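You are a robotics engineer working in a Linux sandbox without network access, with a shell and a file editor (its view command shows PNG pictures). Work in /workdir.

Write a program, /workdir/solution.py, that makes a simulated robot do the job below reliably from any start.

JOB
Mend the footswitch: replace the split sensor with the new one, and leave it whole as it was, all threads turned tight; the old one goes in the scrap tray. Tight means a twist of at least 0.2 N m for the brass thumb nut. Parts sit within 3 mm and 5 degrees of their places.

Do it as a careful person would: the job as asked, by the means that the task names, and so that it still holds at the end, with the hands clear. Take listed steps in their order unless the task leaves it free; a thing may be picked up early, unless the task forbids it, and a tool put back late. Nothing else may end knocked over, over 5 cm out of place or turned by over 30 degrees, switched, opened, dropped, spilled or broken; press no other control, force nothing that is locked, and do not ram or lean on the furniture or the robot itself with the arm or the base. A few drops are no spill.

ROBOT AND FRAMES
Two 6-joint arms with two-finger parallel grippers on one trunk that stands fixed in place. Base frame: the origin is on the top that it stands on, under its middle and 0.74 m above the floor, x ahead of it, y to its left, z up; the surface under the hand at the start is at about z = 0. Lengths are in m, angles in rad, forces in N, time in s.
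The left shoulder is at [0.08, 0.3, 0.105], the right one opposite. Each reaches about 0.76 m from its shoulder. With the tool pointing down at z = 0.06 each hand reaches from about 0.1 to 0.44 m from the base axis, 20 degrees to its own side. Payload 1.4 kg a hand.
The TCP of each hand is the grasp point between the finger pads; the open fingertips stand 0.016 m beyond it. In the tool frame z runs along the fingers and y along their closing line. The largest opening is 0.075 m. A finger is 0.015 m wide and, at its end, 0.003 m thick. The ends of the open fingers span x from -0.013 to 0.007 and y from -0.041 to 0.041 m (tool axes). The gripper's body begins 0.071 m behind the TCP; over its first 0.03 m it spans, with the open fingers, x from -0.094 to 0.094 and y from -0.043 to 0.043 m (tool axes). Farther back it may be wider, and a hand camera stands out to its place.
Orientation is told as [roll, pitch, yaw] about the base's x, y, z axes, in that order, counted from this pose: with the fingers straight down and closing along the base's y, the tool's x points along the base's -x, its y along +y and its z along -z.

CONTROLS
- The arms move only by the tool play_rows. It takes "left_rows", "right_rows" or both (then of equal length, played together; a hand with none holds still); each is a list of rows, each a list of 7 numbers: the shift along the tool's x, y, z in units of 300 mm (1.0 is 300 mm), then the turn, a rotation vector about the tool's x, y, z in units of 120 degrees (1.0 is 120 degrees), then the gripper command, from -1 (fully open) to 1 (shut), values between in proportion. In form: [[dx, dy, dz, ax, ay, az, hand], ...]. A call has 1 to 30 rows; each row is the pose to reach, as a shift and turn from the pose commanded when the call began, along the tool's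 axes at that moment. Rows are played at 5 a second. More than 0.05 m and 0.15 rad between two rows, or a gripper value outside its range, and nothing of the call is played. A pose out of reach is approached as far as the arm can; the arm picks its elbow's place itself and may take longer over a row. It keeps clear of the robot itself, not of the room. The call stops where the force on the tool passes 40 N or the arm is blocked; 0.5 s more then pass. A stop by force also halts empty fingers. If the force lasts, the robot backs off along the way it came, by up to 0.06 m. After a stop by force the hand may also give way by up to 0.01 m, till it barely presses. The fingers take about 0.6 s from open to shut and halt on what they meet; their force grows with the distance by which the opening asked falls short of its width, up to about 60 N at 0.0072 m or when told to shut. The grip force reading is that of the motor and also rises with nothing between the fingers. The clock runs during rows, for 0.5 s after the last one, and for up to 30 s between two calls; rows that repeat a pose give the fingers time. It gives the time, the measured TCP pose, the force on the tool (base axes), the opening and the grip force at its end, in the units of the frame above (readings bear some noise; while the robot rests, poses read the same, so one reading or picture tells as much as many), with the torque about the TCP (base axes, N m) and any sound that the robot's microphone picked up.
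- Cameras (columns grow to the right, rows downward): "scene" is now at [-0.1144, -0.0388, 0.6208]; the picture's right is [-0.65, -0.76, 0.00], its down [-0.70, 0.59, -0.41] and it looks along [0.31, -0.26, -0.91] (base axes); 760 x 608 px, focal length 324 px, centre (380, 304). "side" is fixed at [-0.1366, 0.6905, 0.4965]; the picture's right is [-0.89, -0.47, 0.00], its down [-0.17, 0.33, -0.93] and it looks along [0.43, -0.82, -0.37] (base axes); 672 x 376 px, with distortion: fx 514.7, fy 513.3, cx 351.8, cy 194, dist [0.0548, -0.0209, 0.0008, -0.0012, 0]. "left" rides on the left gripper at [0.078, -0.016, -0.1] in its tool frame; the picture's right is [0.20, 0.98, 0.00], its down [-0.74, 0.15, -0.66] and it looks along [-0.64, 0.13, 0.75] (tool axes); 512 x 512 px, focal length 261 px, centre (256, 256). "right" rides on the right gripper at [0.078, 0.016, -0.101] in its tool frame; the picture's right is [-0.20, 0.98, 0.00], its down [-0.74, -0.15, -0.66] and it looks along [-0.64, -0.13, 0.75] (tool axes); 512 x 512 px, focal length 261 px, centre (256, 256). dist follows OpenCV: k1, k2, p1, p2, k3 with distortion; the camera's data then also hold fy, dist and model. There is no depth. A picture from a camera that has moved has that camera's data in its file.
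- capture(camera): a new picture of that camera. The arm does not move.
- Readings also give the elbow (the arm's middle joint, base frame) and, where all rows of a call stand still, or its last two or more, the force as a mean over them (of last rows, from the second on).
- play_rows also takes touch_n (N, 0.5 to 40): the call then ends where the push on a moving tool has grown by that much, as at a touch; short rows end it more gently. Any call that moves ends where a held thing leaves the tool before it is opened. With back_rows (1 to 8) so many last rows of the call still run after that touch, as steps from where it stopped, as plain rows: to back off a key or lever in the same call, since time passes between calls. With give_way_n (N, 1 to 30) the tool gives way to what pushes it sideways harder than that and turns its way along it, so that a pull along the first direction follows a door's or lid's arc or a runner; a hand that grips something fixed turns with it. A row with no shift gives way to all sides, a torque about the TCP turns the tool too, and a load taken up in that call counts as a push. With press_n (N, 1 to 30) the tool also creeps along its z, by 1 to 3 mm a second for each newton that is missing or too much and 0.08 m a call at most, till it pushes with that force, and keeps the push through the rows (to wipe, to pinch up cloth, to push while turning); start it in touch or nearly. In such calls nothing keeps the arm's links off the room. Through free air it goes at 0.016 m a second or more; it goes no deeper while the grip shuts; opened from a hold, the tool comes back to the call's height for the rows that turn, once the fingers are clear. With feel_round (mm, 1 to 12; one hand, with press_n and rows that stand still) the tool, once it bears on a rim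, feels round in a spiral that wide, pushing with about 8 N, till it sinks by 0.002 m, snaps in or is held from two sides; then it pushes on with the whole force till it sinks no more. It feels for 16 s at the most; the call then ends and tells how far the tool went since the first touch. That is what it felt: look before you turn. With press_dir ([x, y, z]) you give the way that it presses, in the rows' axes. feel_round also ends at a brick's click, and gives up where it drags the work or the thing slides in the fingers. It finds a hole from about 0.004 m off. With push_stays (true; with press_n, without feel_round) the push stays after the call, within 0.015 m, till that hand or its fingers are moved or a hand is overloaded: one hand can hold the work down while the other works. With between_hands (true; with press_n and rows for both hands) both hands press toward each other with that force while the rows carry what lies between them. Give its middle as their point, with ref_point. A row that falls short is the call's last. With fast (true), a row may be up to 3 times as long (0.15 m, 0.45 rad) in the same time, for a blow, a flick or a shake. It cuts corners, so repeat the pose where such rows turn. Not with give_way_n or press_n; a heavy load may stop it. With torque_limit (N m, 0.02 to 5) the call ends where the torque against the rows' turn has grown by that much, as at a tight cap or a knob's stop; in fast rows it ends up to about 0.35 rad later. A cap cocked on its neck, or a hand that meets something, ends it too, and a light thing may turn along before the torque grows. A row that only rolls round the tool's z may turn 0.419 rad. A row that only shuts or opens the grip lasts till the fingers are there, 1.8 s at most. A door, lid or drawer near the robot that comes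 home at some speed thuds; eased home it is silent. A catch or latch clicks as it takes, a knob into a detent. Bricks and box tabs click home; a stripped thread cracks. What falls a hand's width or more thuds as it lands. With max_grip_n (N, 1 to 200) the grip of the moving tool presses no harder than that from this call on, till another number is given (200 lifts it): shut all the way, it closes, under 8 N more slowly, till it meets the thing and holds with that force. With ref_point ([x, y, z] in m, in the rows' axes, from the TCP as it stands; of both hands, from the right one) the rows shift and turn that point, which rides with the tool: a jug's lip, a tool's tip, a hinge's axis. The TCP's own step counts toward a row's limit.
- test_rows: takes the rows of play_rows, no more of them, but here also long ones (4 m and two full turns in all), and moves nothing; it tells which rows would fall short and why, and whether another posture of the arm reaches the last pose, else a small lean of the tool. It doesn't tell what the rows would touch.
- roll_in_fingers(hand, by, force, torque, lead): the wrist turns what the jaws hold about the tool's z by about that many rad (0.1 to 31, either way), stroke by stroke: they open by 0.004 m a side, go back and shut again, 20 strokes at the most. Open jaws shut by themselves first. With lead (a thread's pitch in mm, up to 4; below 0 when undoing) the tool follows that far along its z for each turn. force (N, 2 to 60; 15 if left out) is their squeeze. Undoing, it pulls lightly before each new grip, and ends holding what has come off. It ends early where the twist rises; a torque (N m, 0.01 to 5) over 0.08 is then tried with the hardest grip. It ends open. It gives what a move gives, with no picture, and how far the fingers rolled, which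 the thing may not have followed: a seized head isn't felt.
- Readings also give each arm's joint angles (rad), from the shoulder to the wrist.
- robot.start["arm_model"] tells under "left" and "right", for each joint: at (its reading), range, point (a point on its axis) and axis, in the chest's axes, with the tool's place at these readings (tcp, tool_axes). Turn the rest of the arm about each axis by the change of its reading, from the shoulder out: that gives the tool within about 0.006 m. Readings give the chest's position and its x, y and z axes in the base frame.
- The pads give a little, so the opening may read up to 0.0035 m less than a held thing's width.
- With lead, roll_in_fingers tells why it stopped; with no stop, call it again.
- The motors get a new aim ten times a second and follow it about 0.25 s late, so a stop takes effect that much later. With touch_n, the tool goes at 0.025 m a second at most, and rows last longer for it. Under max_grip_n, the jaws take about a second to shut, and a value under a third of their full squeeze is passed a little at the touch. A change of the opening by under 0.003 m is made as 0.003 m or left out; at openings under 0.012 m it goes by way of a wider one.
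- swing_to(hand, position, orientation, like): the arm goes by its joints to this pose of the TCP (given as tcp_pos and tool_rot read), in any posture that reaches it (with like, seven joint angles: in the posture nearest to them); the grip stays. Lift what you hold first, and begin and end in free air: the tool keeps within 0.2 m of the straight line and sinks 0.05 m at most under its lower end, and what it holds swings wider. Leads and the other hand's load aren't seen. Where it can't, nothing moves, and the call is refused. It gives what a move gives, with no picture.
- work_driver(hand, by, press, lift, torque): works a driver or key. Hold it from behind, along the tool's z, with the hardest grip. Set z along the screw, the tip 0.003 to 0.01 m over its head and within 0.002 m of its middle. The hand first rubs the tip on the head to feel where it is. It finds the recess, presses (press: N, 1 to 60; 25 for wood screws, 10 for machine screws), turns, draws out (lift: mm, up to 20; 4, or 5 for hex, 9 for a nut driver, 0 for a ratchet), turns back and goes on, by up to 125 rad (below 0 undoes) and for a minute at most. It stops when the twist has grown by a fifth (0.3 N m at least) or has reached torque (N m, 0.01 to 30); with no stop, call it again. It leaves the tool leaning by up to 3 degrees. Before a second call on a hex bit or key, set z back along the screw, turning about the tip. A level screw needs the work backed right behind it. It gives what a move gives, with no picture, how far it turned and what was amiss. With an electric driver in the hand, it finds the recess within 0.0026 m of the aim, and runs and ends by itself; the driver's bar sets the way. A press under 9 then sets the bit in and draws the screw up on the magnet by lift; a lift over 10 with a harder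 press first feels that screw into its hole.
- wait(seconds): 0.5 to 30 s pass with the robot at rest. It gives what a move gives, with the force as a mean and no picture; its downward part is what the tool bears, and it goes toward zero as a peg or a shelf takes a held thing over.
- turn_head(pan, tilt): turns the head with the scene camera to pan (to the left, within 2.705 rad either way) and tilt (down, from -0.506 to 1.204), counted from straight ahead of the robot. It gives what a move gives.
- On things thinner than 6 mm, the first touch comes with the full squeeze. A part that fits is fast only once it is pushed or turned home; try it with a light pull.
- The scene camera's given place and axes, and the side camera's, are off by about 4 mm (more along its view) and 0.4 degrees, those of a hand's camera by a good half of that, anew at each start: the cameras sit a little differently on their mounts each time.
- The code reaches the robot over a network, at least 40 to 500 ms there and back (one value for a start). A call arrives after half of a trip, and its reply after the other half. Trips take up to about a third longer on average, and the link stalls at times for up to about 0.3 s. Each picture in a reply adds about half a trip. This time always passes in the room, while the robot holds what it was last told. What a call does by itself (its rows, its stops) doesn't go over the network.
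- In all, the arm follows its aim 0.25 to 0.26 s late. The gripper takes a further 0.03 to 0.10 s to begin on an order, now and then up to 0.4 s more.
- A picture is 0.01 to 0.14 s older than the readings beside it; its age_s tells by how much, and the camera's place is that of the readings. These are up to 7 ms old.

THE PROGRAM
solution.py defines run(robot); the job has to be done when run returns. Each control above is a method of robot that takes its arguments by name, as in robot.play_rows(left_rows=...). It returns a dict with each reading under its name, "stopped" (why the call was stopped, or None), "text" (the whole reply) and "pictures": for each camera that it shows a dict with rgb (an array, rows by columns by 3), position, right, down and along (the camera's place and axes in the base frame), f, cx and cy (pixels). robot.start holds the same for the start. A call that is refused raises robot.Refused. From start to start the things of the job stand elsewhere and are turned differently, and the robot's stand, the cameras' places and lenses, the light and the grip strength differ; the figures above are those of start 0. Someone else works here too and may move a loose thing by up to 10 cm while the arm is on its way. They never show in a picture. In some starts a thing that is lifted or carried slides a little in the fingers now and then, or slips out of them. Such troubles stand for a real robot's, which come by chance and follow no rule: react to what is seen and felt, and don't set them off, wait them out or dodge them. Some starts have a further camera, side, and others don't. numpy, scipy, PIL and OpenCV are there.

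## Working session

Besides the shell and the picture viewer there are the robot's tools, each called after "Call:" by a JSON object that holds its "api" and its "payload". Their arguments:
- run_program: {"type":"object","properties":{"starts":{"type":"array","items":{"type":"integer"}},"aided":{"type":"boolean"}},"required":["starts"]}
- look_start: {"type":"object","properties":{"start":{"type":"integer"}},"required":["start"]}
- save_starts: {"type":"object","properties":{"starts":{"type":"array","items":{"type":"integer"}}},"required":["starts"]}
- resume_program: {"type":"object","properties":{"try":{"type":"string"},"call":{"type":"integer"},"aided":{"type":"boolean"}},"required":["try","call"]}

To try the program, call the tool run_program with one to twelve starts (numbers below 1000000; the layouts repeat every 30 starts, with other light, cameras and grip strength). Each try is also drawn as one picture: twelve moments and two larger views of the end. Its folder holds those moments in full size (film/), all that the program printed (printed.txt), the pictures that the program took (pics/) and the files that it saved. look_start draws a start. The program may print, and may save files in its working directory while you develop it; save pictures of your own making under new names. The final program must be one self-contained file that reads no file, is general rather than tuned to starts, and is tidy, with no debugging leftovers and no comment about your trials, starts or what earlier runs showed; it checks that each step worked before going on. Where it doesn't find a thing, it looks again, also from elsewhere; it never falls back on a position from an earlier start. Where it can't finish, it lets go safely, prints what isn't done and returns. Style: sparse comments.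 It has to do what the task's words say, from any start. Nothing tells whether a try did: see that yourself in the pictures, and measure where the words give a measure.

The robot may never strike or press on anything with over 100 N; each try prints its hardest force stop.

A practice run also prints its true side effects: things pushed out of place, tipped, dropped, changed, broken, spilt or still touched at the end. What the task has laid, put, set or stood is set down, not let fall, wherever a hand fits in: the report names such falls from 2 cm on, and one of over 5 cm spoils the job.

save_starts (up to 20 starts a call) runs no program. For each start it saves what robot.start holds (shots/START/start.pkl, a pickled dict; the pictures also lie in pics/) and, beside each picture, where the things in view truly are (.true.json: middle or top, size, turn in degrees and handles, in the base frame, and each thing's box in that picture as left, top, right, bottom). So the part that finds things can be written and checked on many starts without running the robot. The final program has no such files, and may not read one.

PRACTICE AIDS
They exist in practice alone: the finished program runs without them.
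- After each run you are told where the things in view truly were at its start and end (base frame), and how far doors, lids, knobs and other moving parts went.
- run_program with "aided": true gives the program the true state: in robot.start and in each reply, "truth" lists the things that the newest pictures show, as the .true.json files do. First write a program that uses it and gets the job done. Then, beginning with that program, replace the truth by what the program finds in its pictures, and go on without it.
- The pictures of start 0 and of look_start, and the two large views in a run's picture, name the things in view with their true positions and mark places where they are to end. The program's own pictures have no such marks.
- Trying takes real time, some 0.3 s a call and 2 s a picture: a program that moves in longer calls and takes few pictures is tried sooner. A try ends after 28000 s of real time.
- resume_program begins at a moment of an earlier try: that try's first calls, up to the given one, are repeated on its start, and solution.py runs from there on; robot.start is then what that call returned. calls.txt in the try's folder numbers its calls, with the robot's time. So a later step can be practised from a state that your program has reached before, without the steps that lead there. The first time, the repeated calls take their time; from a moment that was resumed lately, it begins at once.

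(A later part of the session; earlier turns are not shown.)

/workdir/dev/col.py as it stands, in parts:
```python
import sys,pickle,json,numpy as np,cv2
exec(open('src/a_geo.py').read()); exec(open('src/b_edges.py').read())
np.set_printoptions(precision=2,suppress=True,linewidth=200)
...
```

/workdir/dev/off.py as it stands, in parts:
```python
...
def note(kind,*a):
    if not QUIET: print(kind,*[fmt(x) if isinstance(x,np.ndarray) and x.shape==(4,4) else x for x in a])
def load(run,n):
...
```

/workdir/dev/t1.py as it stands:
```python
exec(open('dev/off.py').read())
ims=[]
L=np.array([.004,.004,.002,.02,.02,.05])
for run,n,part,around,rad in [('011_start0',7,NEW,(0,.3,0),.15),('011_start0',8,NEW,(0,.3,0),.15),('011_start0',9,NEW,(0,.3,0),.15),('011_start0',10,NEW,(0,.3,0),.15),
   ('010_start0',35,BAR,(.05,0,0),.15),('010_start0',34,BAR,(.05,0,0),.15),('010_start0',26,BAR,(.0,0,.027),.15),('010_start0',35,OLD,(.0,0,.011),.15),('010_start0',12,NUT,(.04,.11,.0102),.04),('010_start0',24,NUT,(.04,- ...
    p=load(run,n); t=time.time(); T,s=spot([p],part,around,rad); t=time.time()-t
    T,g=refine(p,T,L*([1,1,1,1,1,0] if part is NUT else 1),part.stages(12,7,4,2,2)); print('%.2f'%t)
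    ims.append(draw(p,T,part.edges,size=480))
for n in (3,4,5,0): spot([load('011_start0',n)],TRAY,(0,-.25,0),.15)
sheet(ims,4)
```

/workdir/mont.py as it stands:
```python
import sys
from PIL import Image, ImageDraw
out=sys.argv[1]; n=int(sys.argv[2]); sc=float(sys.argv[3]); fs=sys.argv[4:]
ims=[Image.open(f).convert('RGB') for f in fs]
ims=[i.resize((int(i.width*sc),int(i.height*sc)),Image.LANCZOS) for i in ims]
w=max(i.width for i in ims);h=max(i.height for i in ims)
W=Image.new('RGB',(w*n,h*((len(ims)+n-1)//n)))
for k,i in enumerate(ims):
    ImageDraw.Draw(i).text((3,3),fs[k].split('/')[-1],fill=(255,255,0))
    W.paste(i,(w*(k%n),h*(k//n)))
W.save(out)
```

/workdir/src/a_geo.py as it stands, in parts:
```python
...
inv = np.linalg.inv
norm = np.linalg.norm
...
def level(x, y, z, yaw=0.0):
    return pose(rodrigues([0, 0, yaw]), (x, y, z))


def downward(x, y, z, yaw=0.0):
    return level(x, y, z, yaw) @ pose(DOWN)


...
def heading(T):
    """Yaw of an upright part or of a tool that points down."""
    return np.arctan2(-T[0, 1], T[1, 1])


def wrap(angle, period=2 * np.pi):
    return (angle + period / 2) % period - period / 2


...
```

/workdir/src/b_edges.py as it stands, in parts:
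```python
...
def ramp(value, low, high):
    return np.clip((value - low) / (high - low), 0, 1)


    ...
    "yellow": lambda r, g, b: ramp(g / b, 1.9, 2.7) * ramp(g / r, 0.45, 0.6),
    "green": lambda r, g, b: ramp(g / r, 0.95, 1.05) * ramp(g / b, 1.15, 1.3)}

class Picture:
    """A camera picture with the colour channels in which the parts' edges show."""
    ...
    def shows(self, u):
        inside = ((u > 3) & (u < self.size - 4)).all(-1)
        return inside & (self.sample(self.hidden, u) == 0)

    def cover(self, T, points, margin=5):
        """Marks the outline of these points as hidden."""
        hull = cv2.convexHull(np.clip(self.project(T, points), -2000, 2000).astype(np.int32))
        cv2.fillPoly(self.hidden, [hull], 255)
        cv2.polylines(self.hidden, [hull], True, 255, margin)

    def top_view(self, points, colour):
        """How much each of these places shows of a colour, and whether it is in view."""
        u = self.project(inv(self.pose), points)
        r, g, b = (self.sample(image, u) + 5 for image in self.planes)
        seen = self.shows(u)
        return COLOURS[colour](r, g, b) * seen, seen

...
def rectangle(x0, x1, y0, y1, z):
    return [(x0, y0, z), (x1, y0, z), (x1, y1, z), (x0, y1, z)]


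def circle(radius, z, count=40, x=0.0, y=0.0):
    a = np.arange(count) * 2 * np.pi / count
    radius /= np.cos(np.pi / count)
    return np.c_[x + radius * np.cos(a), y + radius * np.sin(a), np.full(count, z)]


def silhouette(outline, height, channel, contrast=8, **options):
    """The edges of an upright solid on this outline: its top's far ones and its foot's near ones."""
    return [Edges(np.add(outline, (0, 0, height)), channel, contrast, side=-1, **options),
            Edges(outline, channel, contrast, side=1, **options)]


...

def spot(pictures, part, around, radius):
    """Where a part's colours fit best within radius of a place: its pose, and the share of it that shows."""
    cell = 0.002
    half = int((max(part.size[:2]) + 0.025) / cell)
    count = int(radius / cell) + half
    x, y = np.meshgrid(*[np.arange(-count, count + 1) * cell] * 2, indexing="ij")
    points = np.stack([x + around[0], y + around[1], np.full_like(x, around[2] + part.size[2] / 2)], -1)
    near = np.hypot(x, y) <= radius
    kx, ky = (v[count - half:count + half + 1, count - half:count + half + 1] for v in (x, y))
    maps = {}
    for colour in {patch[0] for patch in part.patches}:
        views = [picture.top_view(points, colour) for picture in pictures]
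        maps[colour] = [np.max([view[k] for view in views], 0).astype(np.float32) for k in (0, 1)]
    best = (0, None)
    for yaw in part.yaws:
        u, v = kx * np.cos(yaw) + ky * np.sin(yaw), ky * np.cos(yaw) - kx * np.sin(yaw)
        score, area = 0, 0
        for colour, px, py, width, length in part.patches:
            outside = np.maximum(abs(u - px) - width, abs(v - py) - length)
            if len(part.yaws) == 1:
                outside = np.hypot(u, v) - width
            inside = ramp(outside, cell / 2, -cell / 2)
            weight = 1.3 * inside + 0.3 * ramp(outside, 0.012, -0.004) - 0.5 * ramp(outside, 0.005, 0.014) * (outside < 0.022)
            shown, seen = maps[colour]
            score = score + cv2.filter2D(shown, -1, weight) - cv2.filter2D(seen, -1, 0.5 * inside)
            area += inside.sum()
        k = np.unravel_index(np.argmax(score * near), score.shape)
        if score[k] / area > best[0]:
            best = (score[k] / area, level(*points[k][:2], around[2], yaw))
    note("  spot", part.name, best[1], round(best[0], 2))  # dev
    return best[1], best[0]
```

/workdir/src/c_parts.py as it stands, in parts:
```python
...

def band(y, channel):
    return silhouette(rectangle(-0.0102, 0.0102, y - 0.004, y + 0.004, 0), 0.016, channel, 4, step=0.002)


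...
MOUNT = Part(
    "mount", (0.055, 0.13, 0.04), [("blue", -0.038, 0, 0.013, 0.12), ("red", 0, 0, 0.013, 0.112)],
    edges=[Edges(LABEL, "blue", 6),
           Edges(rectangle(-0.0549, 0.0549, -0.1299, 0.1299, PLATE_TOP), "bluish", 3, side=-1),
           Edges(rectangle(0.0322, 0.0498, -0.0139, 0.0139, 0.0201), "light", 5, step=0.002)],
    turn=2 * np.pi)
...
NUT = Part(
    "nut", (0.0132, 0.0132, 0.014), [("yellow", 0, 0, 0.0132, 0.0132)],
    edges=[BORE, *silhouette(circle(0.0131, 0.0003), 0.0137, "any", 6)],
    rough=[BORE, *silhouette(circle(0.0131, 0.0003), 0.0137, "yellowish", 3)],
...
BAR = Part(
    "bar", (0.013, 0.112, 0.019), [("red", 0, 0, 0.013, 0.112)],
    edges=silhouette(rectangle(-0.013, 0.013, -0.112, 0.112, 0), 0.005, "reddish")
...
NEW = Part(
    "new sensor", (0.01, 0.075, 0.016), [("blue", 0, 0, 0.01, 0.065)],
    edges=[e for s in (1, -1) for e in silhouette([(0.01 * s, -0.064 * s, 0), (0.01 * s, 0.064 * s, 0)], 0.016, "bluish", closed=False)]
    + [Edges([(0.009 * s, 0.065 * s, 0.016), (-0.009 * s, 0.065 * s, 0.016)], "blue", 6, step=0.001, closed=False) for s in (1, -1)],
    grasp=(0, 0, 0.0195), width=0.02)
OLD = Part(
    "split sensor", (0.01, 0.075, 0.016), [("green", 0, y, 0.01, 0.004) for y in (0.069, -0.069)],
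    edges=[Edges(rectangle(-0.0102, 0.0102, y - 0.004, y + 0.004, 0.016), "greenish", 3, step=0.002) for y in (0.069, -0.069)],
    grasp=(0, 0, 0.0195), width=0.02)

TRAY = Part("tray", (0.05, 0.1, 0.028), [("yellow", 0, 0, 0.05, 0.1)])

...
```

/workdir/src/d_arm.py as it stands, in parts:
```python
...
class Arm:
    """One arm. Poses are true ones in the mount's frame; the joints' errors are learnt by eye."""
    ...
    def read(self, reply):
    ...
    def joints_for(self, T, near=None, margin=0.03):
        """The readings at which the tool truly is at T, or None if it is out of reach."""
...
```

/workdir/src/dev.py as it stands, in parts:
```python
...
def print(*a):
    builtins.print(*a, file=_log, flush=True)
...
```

View /workdir/pics/a.png

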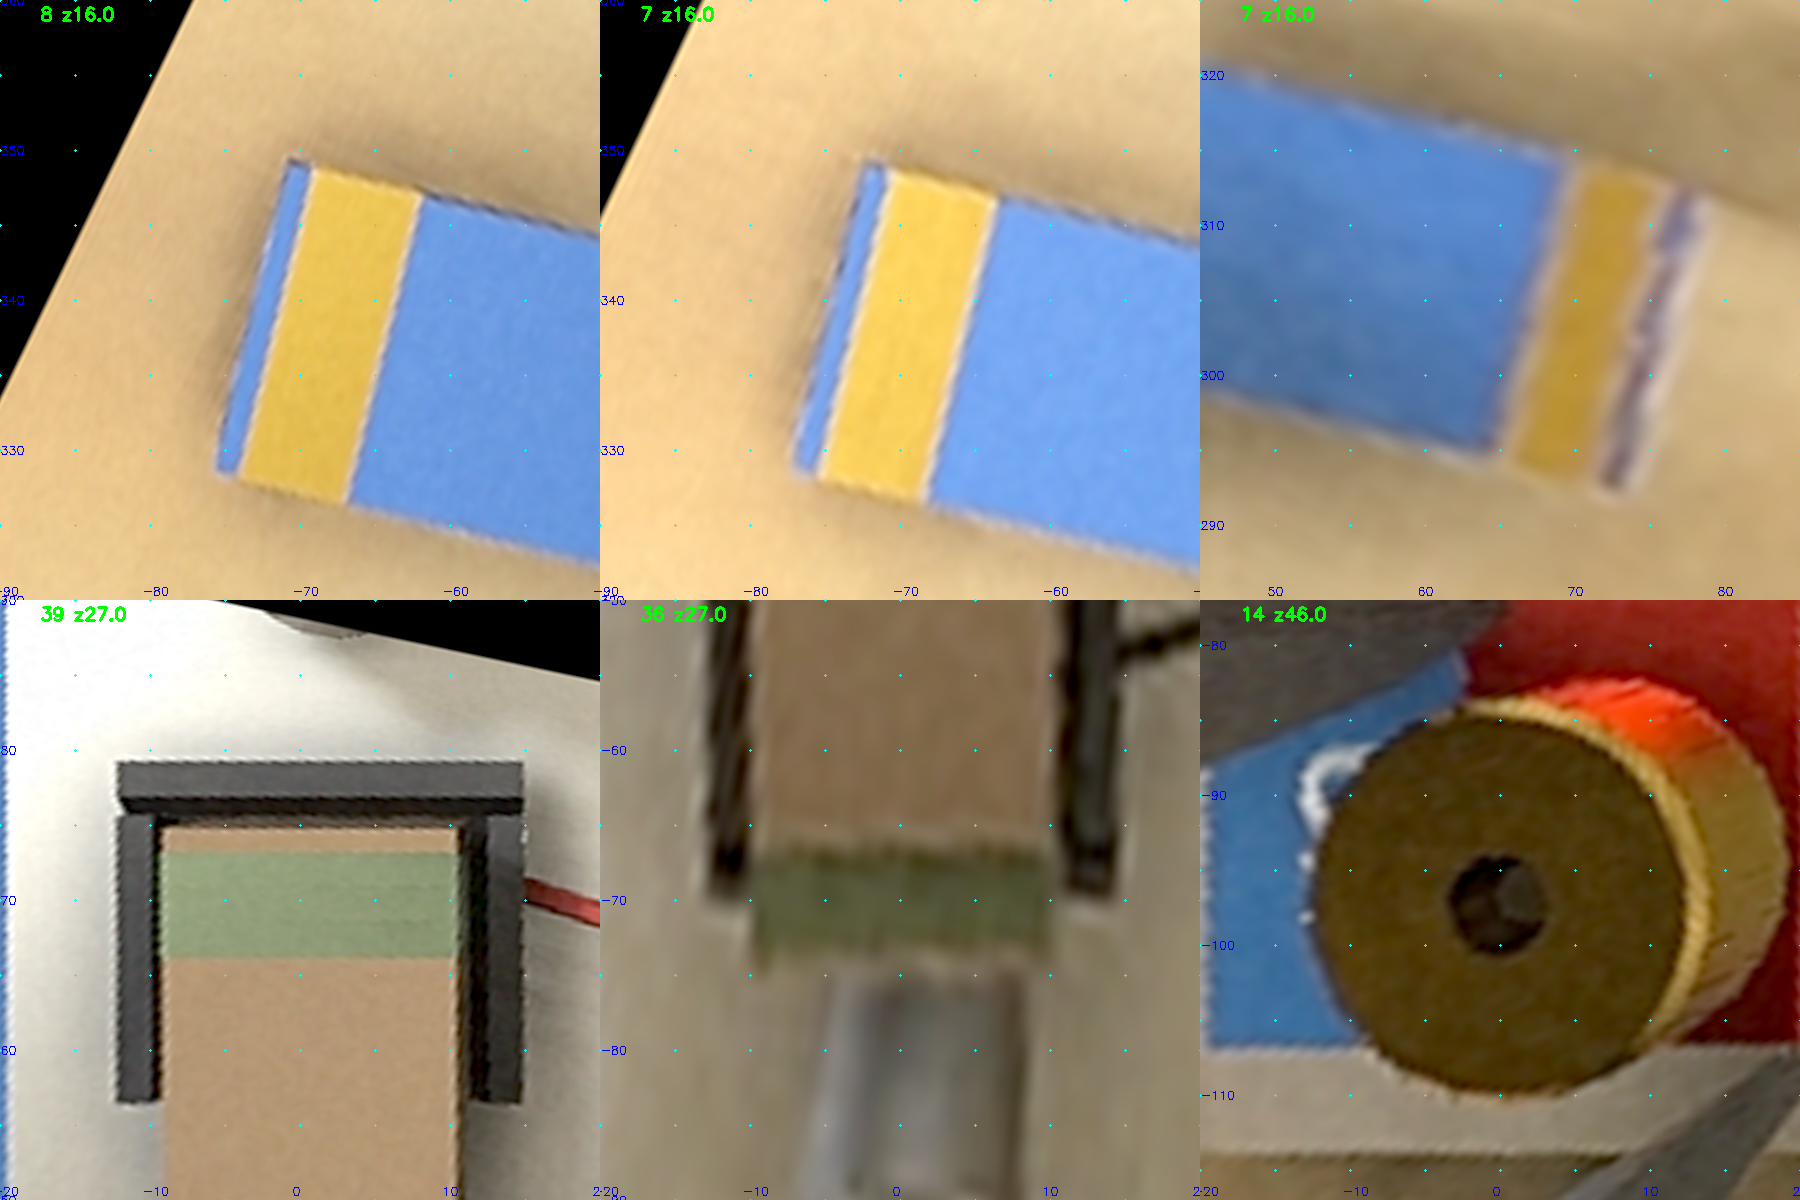

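```bash
cd /workdir; python3 - <<'E'
s=open('src/b_edges.py').read()
s=s.replace('''ramp(g / r, 0.95, 1.05) * ramp(g / b, 1.15, 1.3)}''','''ramp(g / r, 0.9, 0.98) * ramp(g / np.sqrt(r * b), 1.13, 1.22) * ramp(g / b, 1.15, 1.3)}''')
old=s[s.index("def spot("):]
new='''def spot(pictures, part, around, radius):
    """Where a part's colours fit best within radius of a place: its pose, and about the share of it that shows."""
    cell = 0.002
    half = int((max(part.size[:2]) + 0.025) / cell)
    count = int(radius / cell) + half
    x, y = np.meshgrid(*[np.arange(-count, count + 1) * cell] * 2, indexing="ij")
    near = np.hypot(x, y) <= radius
    kx, ky = (v[count - half:count + half + 1, count - half:count + half + 1] for v in (x, y))
    maps = []
    for colour, (_, _, z), _ in part.patches:
        points = np.stack([x, y, np.full_like(x, z)], -1) + around
        maps.append(np.max([picture.top_view(points, colour) for picture in pictures], 0).astype(np.float32))
    best, found = 0, None
    for yaw in part.yaws:
        u, v = kx * np.cos(yaw) + ky * np.sin(yaw), ky * np.cos(yaw) - kx * np.sin(yaw)
        score, area = 0, 0
        for (shown, seen), (_, middle, sizes) in zip(maps, part.patches):
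            if len(sizes) == 1:
                outside = np.hypot(u, v) - sizes[0]
            else:
                outside = np.maximum(abs(u - middle[0]) - sizes[0], abs(v - middle[1]) - sizes[1])
            inside = ramp(outside, cell / 2, -cell / 2)
            around_it = ramp(outside, 0.005, 0.014) * (outside < 0.022)
            weight = 1.2 * inside + 0.3 * ramp(outside, 0.012, -0.004) - 0.5 * around_it
            score = score + cv2.filter2D(shown, -1, weight) - cv2.filter2D(seen, -1, 0.5 * inside)
            area += inside.sum()
        k = np.unravel_index(np.argmax(score * near), score.shape)
        if score[k] / area > best:
            best, found = score[k] / area, level(x[k] + around[0], y[k] + around[1], around[2], yaw)
    note("  spot", part.name, found, round(best, 2))  # dev
    return found, best
'''
s=s.replace(old,new)
open('src/b_edges.py','w').write(s)
s=open('src/c_parts.py').read()
s=s.replace('[("blue", -0.038, 0, 0.013, 0.12), ("red", 0, 0, 0.013, 0.112)]','\n    [("blue", (-0.038, 0, 0.0115), (0.013, 0.12)), ("red", (0, 0, 0.033), (0.013, 0.112))]').replace('0.04), \n','0.04),\n')
s=s.replace('[("yellow", 0, 0, 0.0132, 0.0132)]','[("yellow", (0, 0, 0.009), (0.0132,))]')
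s=s.replace('[("red", 0, 0, 0.013, 0.112)]','[("red", (0, 0, 0.005), (0.013, 0.112))]')
s=s.replace('[("blue", 0, 0, 0.01, 0.065)]','[("blue", (0, 0, 0.012), (0.01, 0.0665))]').replace('0.065 * s','0.0665 * s')
s=s.replace('[("green", 0, y, 0.01, 0.004) for y in (0.069, -0.069)]','[("green", (0, y, 0.015), (0.01, 0.0035)) for y in (0.07, -0.07)]')
s=s.replace('rectangle(-0.0102, 0.0102, y - 0.004, y + 0.004, 0.016), "greenish", 3, step=0.002) for y in (0.069, -0.069)]','rectangle(-0.01, 0.01, y - 0.0035, y + 0.0035, 0.016), "greenish", 3, step=0.002) for y in (0.07, -0.07)]')
s=s.replace('[("yellow", 0, 0, 0.05, 0.1)]','[("yellow", (0, 0, 0.024), (0.05, 0.1))]')
s=s.replace('silhouette(circle(0.0131, 0.0003), 0.0137,','silhouette(circle(0.0131, 0.0016), 0.0124,')
a=s.index('def band('); b=s.index('STUDS =')
s=s[:a]+s[b:]
open('src/c_parts.py','w').write(s)
E
python3 dev/t1.py
cat > dev/t3.py <<'E'
exec(open('dev/off.py').read())
QUIET=True
for s in range(30):
    st=pickle.load(open(f'shots/{s}/start.pkl','rb')); tr=json.load(open(f'shots/{s}/pics/000_scene.true.json'))['things']
    g=lambda n:[t for t in tr if t['name']==n]
    p=Picture(st['pictures']['scene']); out=[]; t=time.time()
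    for part,name in ((MOUNT,'sensor mount'),(NEW,'sensor'),(TRAY,'scrap tray')):
        T,sc=spot([p],part,(0.25,-0.1,0),0.55 if part is not MOUNT else 0.4)
        if part is MOUNT: p.cover(inv(p.pose)@T,MOUNT.corners*[1.1,1.1,.5])
        if g(name) and T is not None:
            c=g(name)[0]; e=(T[:2,3]-c.get('centre',c.get('top'))[:2])*1000; a=np.degrees(wrap(heading(T)-np.radians(c['yaw']+90),np.pi if part is not MOUNT else 2*np.pi))
            out.append('%s %.2f err %4.0f %4.0f %3.0f'%(part.name,sc,*e,a))
        else: out.append('%s %.2f (not in view)'%(part.name,sc))
    print(s,' | '.join(out),'%.1fs'%(time.time()-t))
E
python3 dev/t3.py
```

```text
  spot new sensor [2.0 320.0 0.0|0.0 0.0 76.0] 1.0
  refine [-1.2 321.3 3.9|-1.1 -0.8 76.4] 117 122
0.47
  spot new sensor [2.0 320.0 0.0|0.0 0.0 76.0] 1.01
  refine [0.2 321.3 4.5|-0.7 -0.6 76.3] 110 122
0.46
  spot new sensor [-2.0 328.0 0.0|0.0 0.0 76.0] 1.02
  refine [-3.5 326.6 0.7|-0.0 0.1 76.2] 87 122
0.47
  spot new sensor [-8.0 326.0 0.0|0.0 0.0 76.0] 1.0
  refine [-9.3 326.5 -0.5|0.5 -0.5 76.5] 87 122
0.46
  spot bar [76.0 50.0 0.0|0.0 0.0 0.0] 0.93
  refine [78.8 49.4 -0.8|0.0 0.2 0.3] 120 200
0.63
  spot bar [78.0 48.0 0.0|0.0 0.0 0.0] 0.89
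  refine [77.8 46.6 -2.2|0.1 0.3 0.4] 128 173
0.62
  spot bar [0.0 0.0 27.0|0.0 0.0 0.0] 0.93
  refine [0.1 -0.2 25.6|-0.4 0.3 0.1] 126 199
0.62
  spot split sensor [0.0 0.0 11.0|0.0 0.0 0.0] 0.7
  refine [0.5 -0.4 11.4|-0.2 -0.0 -0.3] 31 56
0.68
  spot nut [40.0 110.0 10.2|0.0 0.0 0.0] 0.93
  refine [37.8 110.5 9.3|0.1 0.1 0.0] 50 56
0.00
  spot nut [40.0 -110.0 10.2|0.0 0.0 0.0] 0.94
  refine [39.8 -109.7 8.9|-0.1 0.3 -0.0] 49 56
0.00
  spot nut [38.0 112.0 10.2|0.0 0.0 0.0] 0.94
  refine [37.6 111.9 9.4|-0.1 0.0 -0.0] 48 56
0.01
  spot nut [-2.0 -98.0 32.0|0.0 0.0 0.0] 0.84
  refine [-1.2 -97.7 30.4|0.2 -0.3 -0.0] 46 56
0.00
  spot tray [-30.0 -260.0 0.0|0.0 0.0 172.0] 0.95
  spot tray [-32.0 -264.0 0.0|0.0 0.0 168.0] 0.94
  spot tray [-32.0 -262.0 0.0|0.0 0.0 168.0] 0.99
  spot tray [-26.0 -246.0 0.0|0.0 0.0 172.0] 0.24
0 mount 0.58 err    3   10   0 | new sensor 0.98 err    6    3   0 | tray 0.84 err   -3    8   3 10.3s
1 mount 0.54 err   -5    8   0 | new sensor 0.89 err   -1    2   1 | tray 0.97 err   -9   12  -2 12.9s
2 mount 0.60 err   -3   10   0 | new sensor 1.00 err   -7    8   2 | tray 0.81 err   -5    1   3 12.1s
3 mount 0.48 err   -7    2   0 | new sensor 0.99 err   -8   -3   0 | tray 0.97 err  -12    4   1 10.5s
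4 mount 0.57 err    1   10   0 | new sensor 1.01 err    2    7   0 | tray 0.76 err   -7    2   4 13.3s
5 mount 0.56 err   -3    2   0 | new sensor 0.93 err    1   -3   0 | tray 0.91 err   -9  -10   3 13.4s
6 mount 0.55 err    3    2   0 | new sensor 0.99 err    4   -3   2 | tray 0.78 err   -8  -10   6 10.3s
7 mount 0.43 err    3   10   0 | new sensor 0.95 err    5    7  -1 | tray 0.96 err    3   11   2 10.4s
8 mount 0.61 err    1   -6   0 | new sensor 0.93 err    5   -8   1 | tray 0.12 (not in view) 9.9s
9 mount 0.25 err   -1    4   0 | new sensor 1.01 err    0   -0   0 | tray 1.00 err   -3    4   2 10.1s
10 mount 0.59 err    3   -4   0 | new sensor 0.97 err    6   -6  -1 | tray 0.98 err    1  -11  -1 12.2s
11 mount 0.76 err    3   -2   0 | new sensor 0.98 err    6   -1   2 | tray 1.01 err    2   -2  -1 9.5s
12 mount 0.59 err   -1   -2   0 | new sensor 1.00 err    0   -8  -1 | tray 0.82 err   -6  -13   5 9.9s
13 mount 0.51 err   -1    2   0 | new sensor 1.00 err   -3   -3   2 | tray 0.84 err   -8   -3   6 10.6s
14 mount 0.51 err    3    8   0 | new sensor 0.98 err    2    3  -1 | tray 0.77 err   -1   -0   5 10.2s
15 mount 0.64 err    5   -2   0 | new sensor 0.68 err    6   -4  -2 | tray 1.00 err    4   -1   0 11.9s
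16 mount 0.54 err   -5    8   0 | new sensor 1.01 err   -5    4   0 | tray 0.93 err   -8    8   0 11.6s
17 mount 0.41 err   -7   12   0 | new sensor 0.99 err   -4    9   1 | tray 0.97 err  -10    9   0 14.6s
18 mount 0.70 err    3   -8   0 | new sensor 0.14 err  309 -570  49 | tray 1.01 err    0   -9   2 14.4s
19 mount 0.48 err   -3    2   0 | new sensor 0.93 err   -2   -5  -1 | tray 0.86 err  -11   -9   7 13.7s
20 mount 0.52 err   -7    4   0 | new sensor 0.94 err   -6   -3  -1 | tray 0.96 err  -12   -1   3 14.7s
21 mount 0.60 err    3    6   0 | new sensor 1.03 err    5    4   1 | tray 0.89 err   -6   -1   3 14.8s
22 mount 0.46 err    1    2   0 | new sensor 1.01 err   -2   -1   2 | tray 0.91 err   -4   -9   6 11.8s
23 mount 0.72 err   -5    4   0 | new sensor 0.65 err   15   10   2 | tray 1.01 err   -6    6   0 12.6s
24 mount 0.26 err    1   12   0 | new sensor 0.93 err    2    3  -1 | tray 0.98 err   -5   17   4 14.1s
25 mount 0.60 err    3   -0   0 | new sensor 1.04 err    2   -3   1 | tray 0.87 err   -2  -14   5 10.3s
26 mount 0.74 err   -1   -2   0 | new sensor 0.26 err  446 -420  69 | tray 0.99 err   -3   -1   0 9.2s
27 mount 0.46 err   -3    4   0 | new sensor 0.96 err   -1   -1  -1 | tray 1.01 err   -5    6  -1 12.4s
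28 mount 0.60 err    7    2   0 | new sensor 1.00 err    9    1   1 | tray 0.92 err    2  -12   3 9.7s
29 mount 0.70 err    3    0   0 | new sensor 0.27 err  471 -593   0 | tray 1.01 err    4   -0   0 9.2s
```

```bash
cd /workdir; cat > dev/t4.py <<'E'
exec(open('dev/off.py').read())
class R: pass
for s in (0,9,11,15,18,23,26,29):
    st=pickle.load(open(f'shots/{s}/start.pkl','rb')); print(s,st['left_tcp_pos'],st['right_tcp_pos'],st['right_tool_rot'])
r=R(); r.start=pickle.load(open('shots/0/start.pkl','rb'))
a=Arm(r,'right',level(0.06,-0.3,0)); print(a.points[0],a.limits)
for z in (0.02,0.05,0.07,0.1,0.13,0.15):
    out=[]
    for yaw in (0,0.8,1.57,1.9):
        ok=[x for x in np.arange(0.04,0.6,0.005) if a.joints_for(downward(x,0,z,yaw)) is not None]
        out.append('%.3f-%.3f'%(min(ok),max(ok)) if ok else '-')
    print(z,out)
for s in range(30):
    tr=json.load(open(f'shots/{s}/pics/000_scene.true.json'))['things']; c=[t for t in tr if t['name']=='sensor']; m=[t for t in tr if t['name']=='sensor mount'][0]['centre']
    if c:
        o=np.array(c[0]['centre'][:2])-[0.06,-0.3 if m[1]<-.1 else .3]; print(s,'r %.2f rel yaw %d'%(norm(o),np.degrees(wrap(np.radians(c[0]['yaw'])-np.arctan2(o[1],o[0]),np.pi))),end=' | ')
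E
python3 dev/t4.py; python3 mont.py pics/a.png 2 1.2 shots/15/pics/000_scene.png shots/15/pics/000_side.png shots/26/pics/000_scene.png shots/26/pics/000_side.png
```

```text
0 [0.3965, 0.2955, 0.115] [0.3967, -0.2962, 0.1208] [0.004, 0.031, 0.0]
9 [0.3964, 0.2963, 0.1149] [0.3967, -0.2965, 0.1209] [0.005, 0.032, -0.002]
11 [0.3991, 0.296, 0.1242] [0.3061, -0.2963, 0.1274] [0.007, 0.005, -0.002]
15 [0.3958, 0.296, 0.1174] [0.3871, -0.2219, 0.1224] [-0.007, 0.026, 0.002]
18 [0.3977, 0.2957, 0.1212] [0.3053, -0.2972, 0.1265] [0.002, 0.021, 0.0]
23 [0.395, 0.296, 0.121] [0.3968, -0.2962, 0.1242] [0.007, 0.021, 0.003]
26 [0.3957, 0.2963, 0.1151] [0.3976, -0.2962, 0.1209] [0.009, 0.026, 0.01]
29 [0.3974, 0.2967, 0.1228] [0.3064, -0.2966, 0.1294] [0.003, -0.005, -0.002]
[ 0.06 -0.3   0.06] [[-2.58  3.02]
 [-1.54  2.06]
 [ 0.03  3.05]
 [-1.54  1.54]
 [ 0.03  3.11]
 [-2.06  2.06]]
0.02 ['0.040-0.460', '0.040-0.475', '0.040-0.505', '0.040-0.520']
0.05 ['0.040-0.445', '0.040-0.455', '0.040-0.485', '0.040-0.500']
0.07 ['0.040-0.430', '0.040-0.445', '0.040-0.475', '0.060-0.485']
0.1 ['0.045-0.405', '0.050-0.415', '0.075-0.445', '0.095-0.460']
0.13 ['0.085-0.365', '0.090-0.380', '0.120-0.410', '0.135-0.420']
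0.15 ['0.120-0.330', '0.130-0.340', '0.160-0.370', '0.175-0.385']
0 r 0.38 rel yaw -73 | 1 r 0.28 rel yaw -67 | 2 r 0.35 rel yaw 1 | 3 r 0.36 rel yaw -7 | 4 r 0.32 rel yaw -19 | 5 r 0.32 rel yaw -68 | 6 r 0.38 rel yaw 67 | 7 r 0.37 rel yaw -80 | 8 r 0.32 rel yaw -55 | 9 r 0.28 rel yaw 41 | 10 r 0.38 rel yaw 86 | 11 r 0.16 rel yaw -1 | 12 r 0.40 rel yaw 59 | 13 r 0.32 rel yaw 41 | 14 r 0.31 rel yaw 31 | 15 r 0.16 rel yaw 60 | 16 r 0.39 rel yaw 6 | 17 r 0.34 rel yaw 18 | 18 r 0.22 rel yaw 6 | 19 r 0.33 rel yaw -84 | 20 r 0.39 rel yaw -78 | 21 r 0.41 rel yaw 26 | 22 r 0.31 rel yaw 24 | 23 r 0.16 rel yaw -3 | 24 r 0.33 rel yaw -86 | 25 r 0.34 rel yaw 37 | 26 r 0.15 rel yaw -18 | 27 r 0.31 rel yaw -21 | 28 r 0.39 rel yaw 87 | 29 r 0.16 rel yaw 35 | 
```

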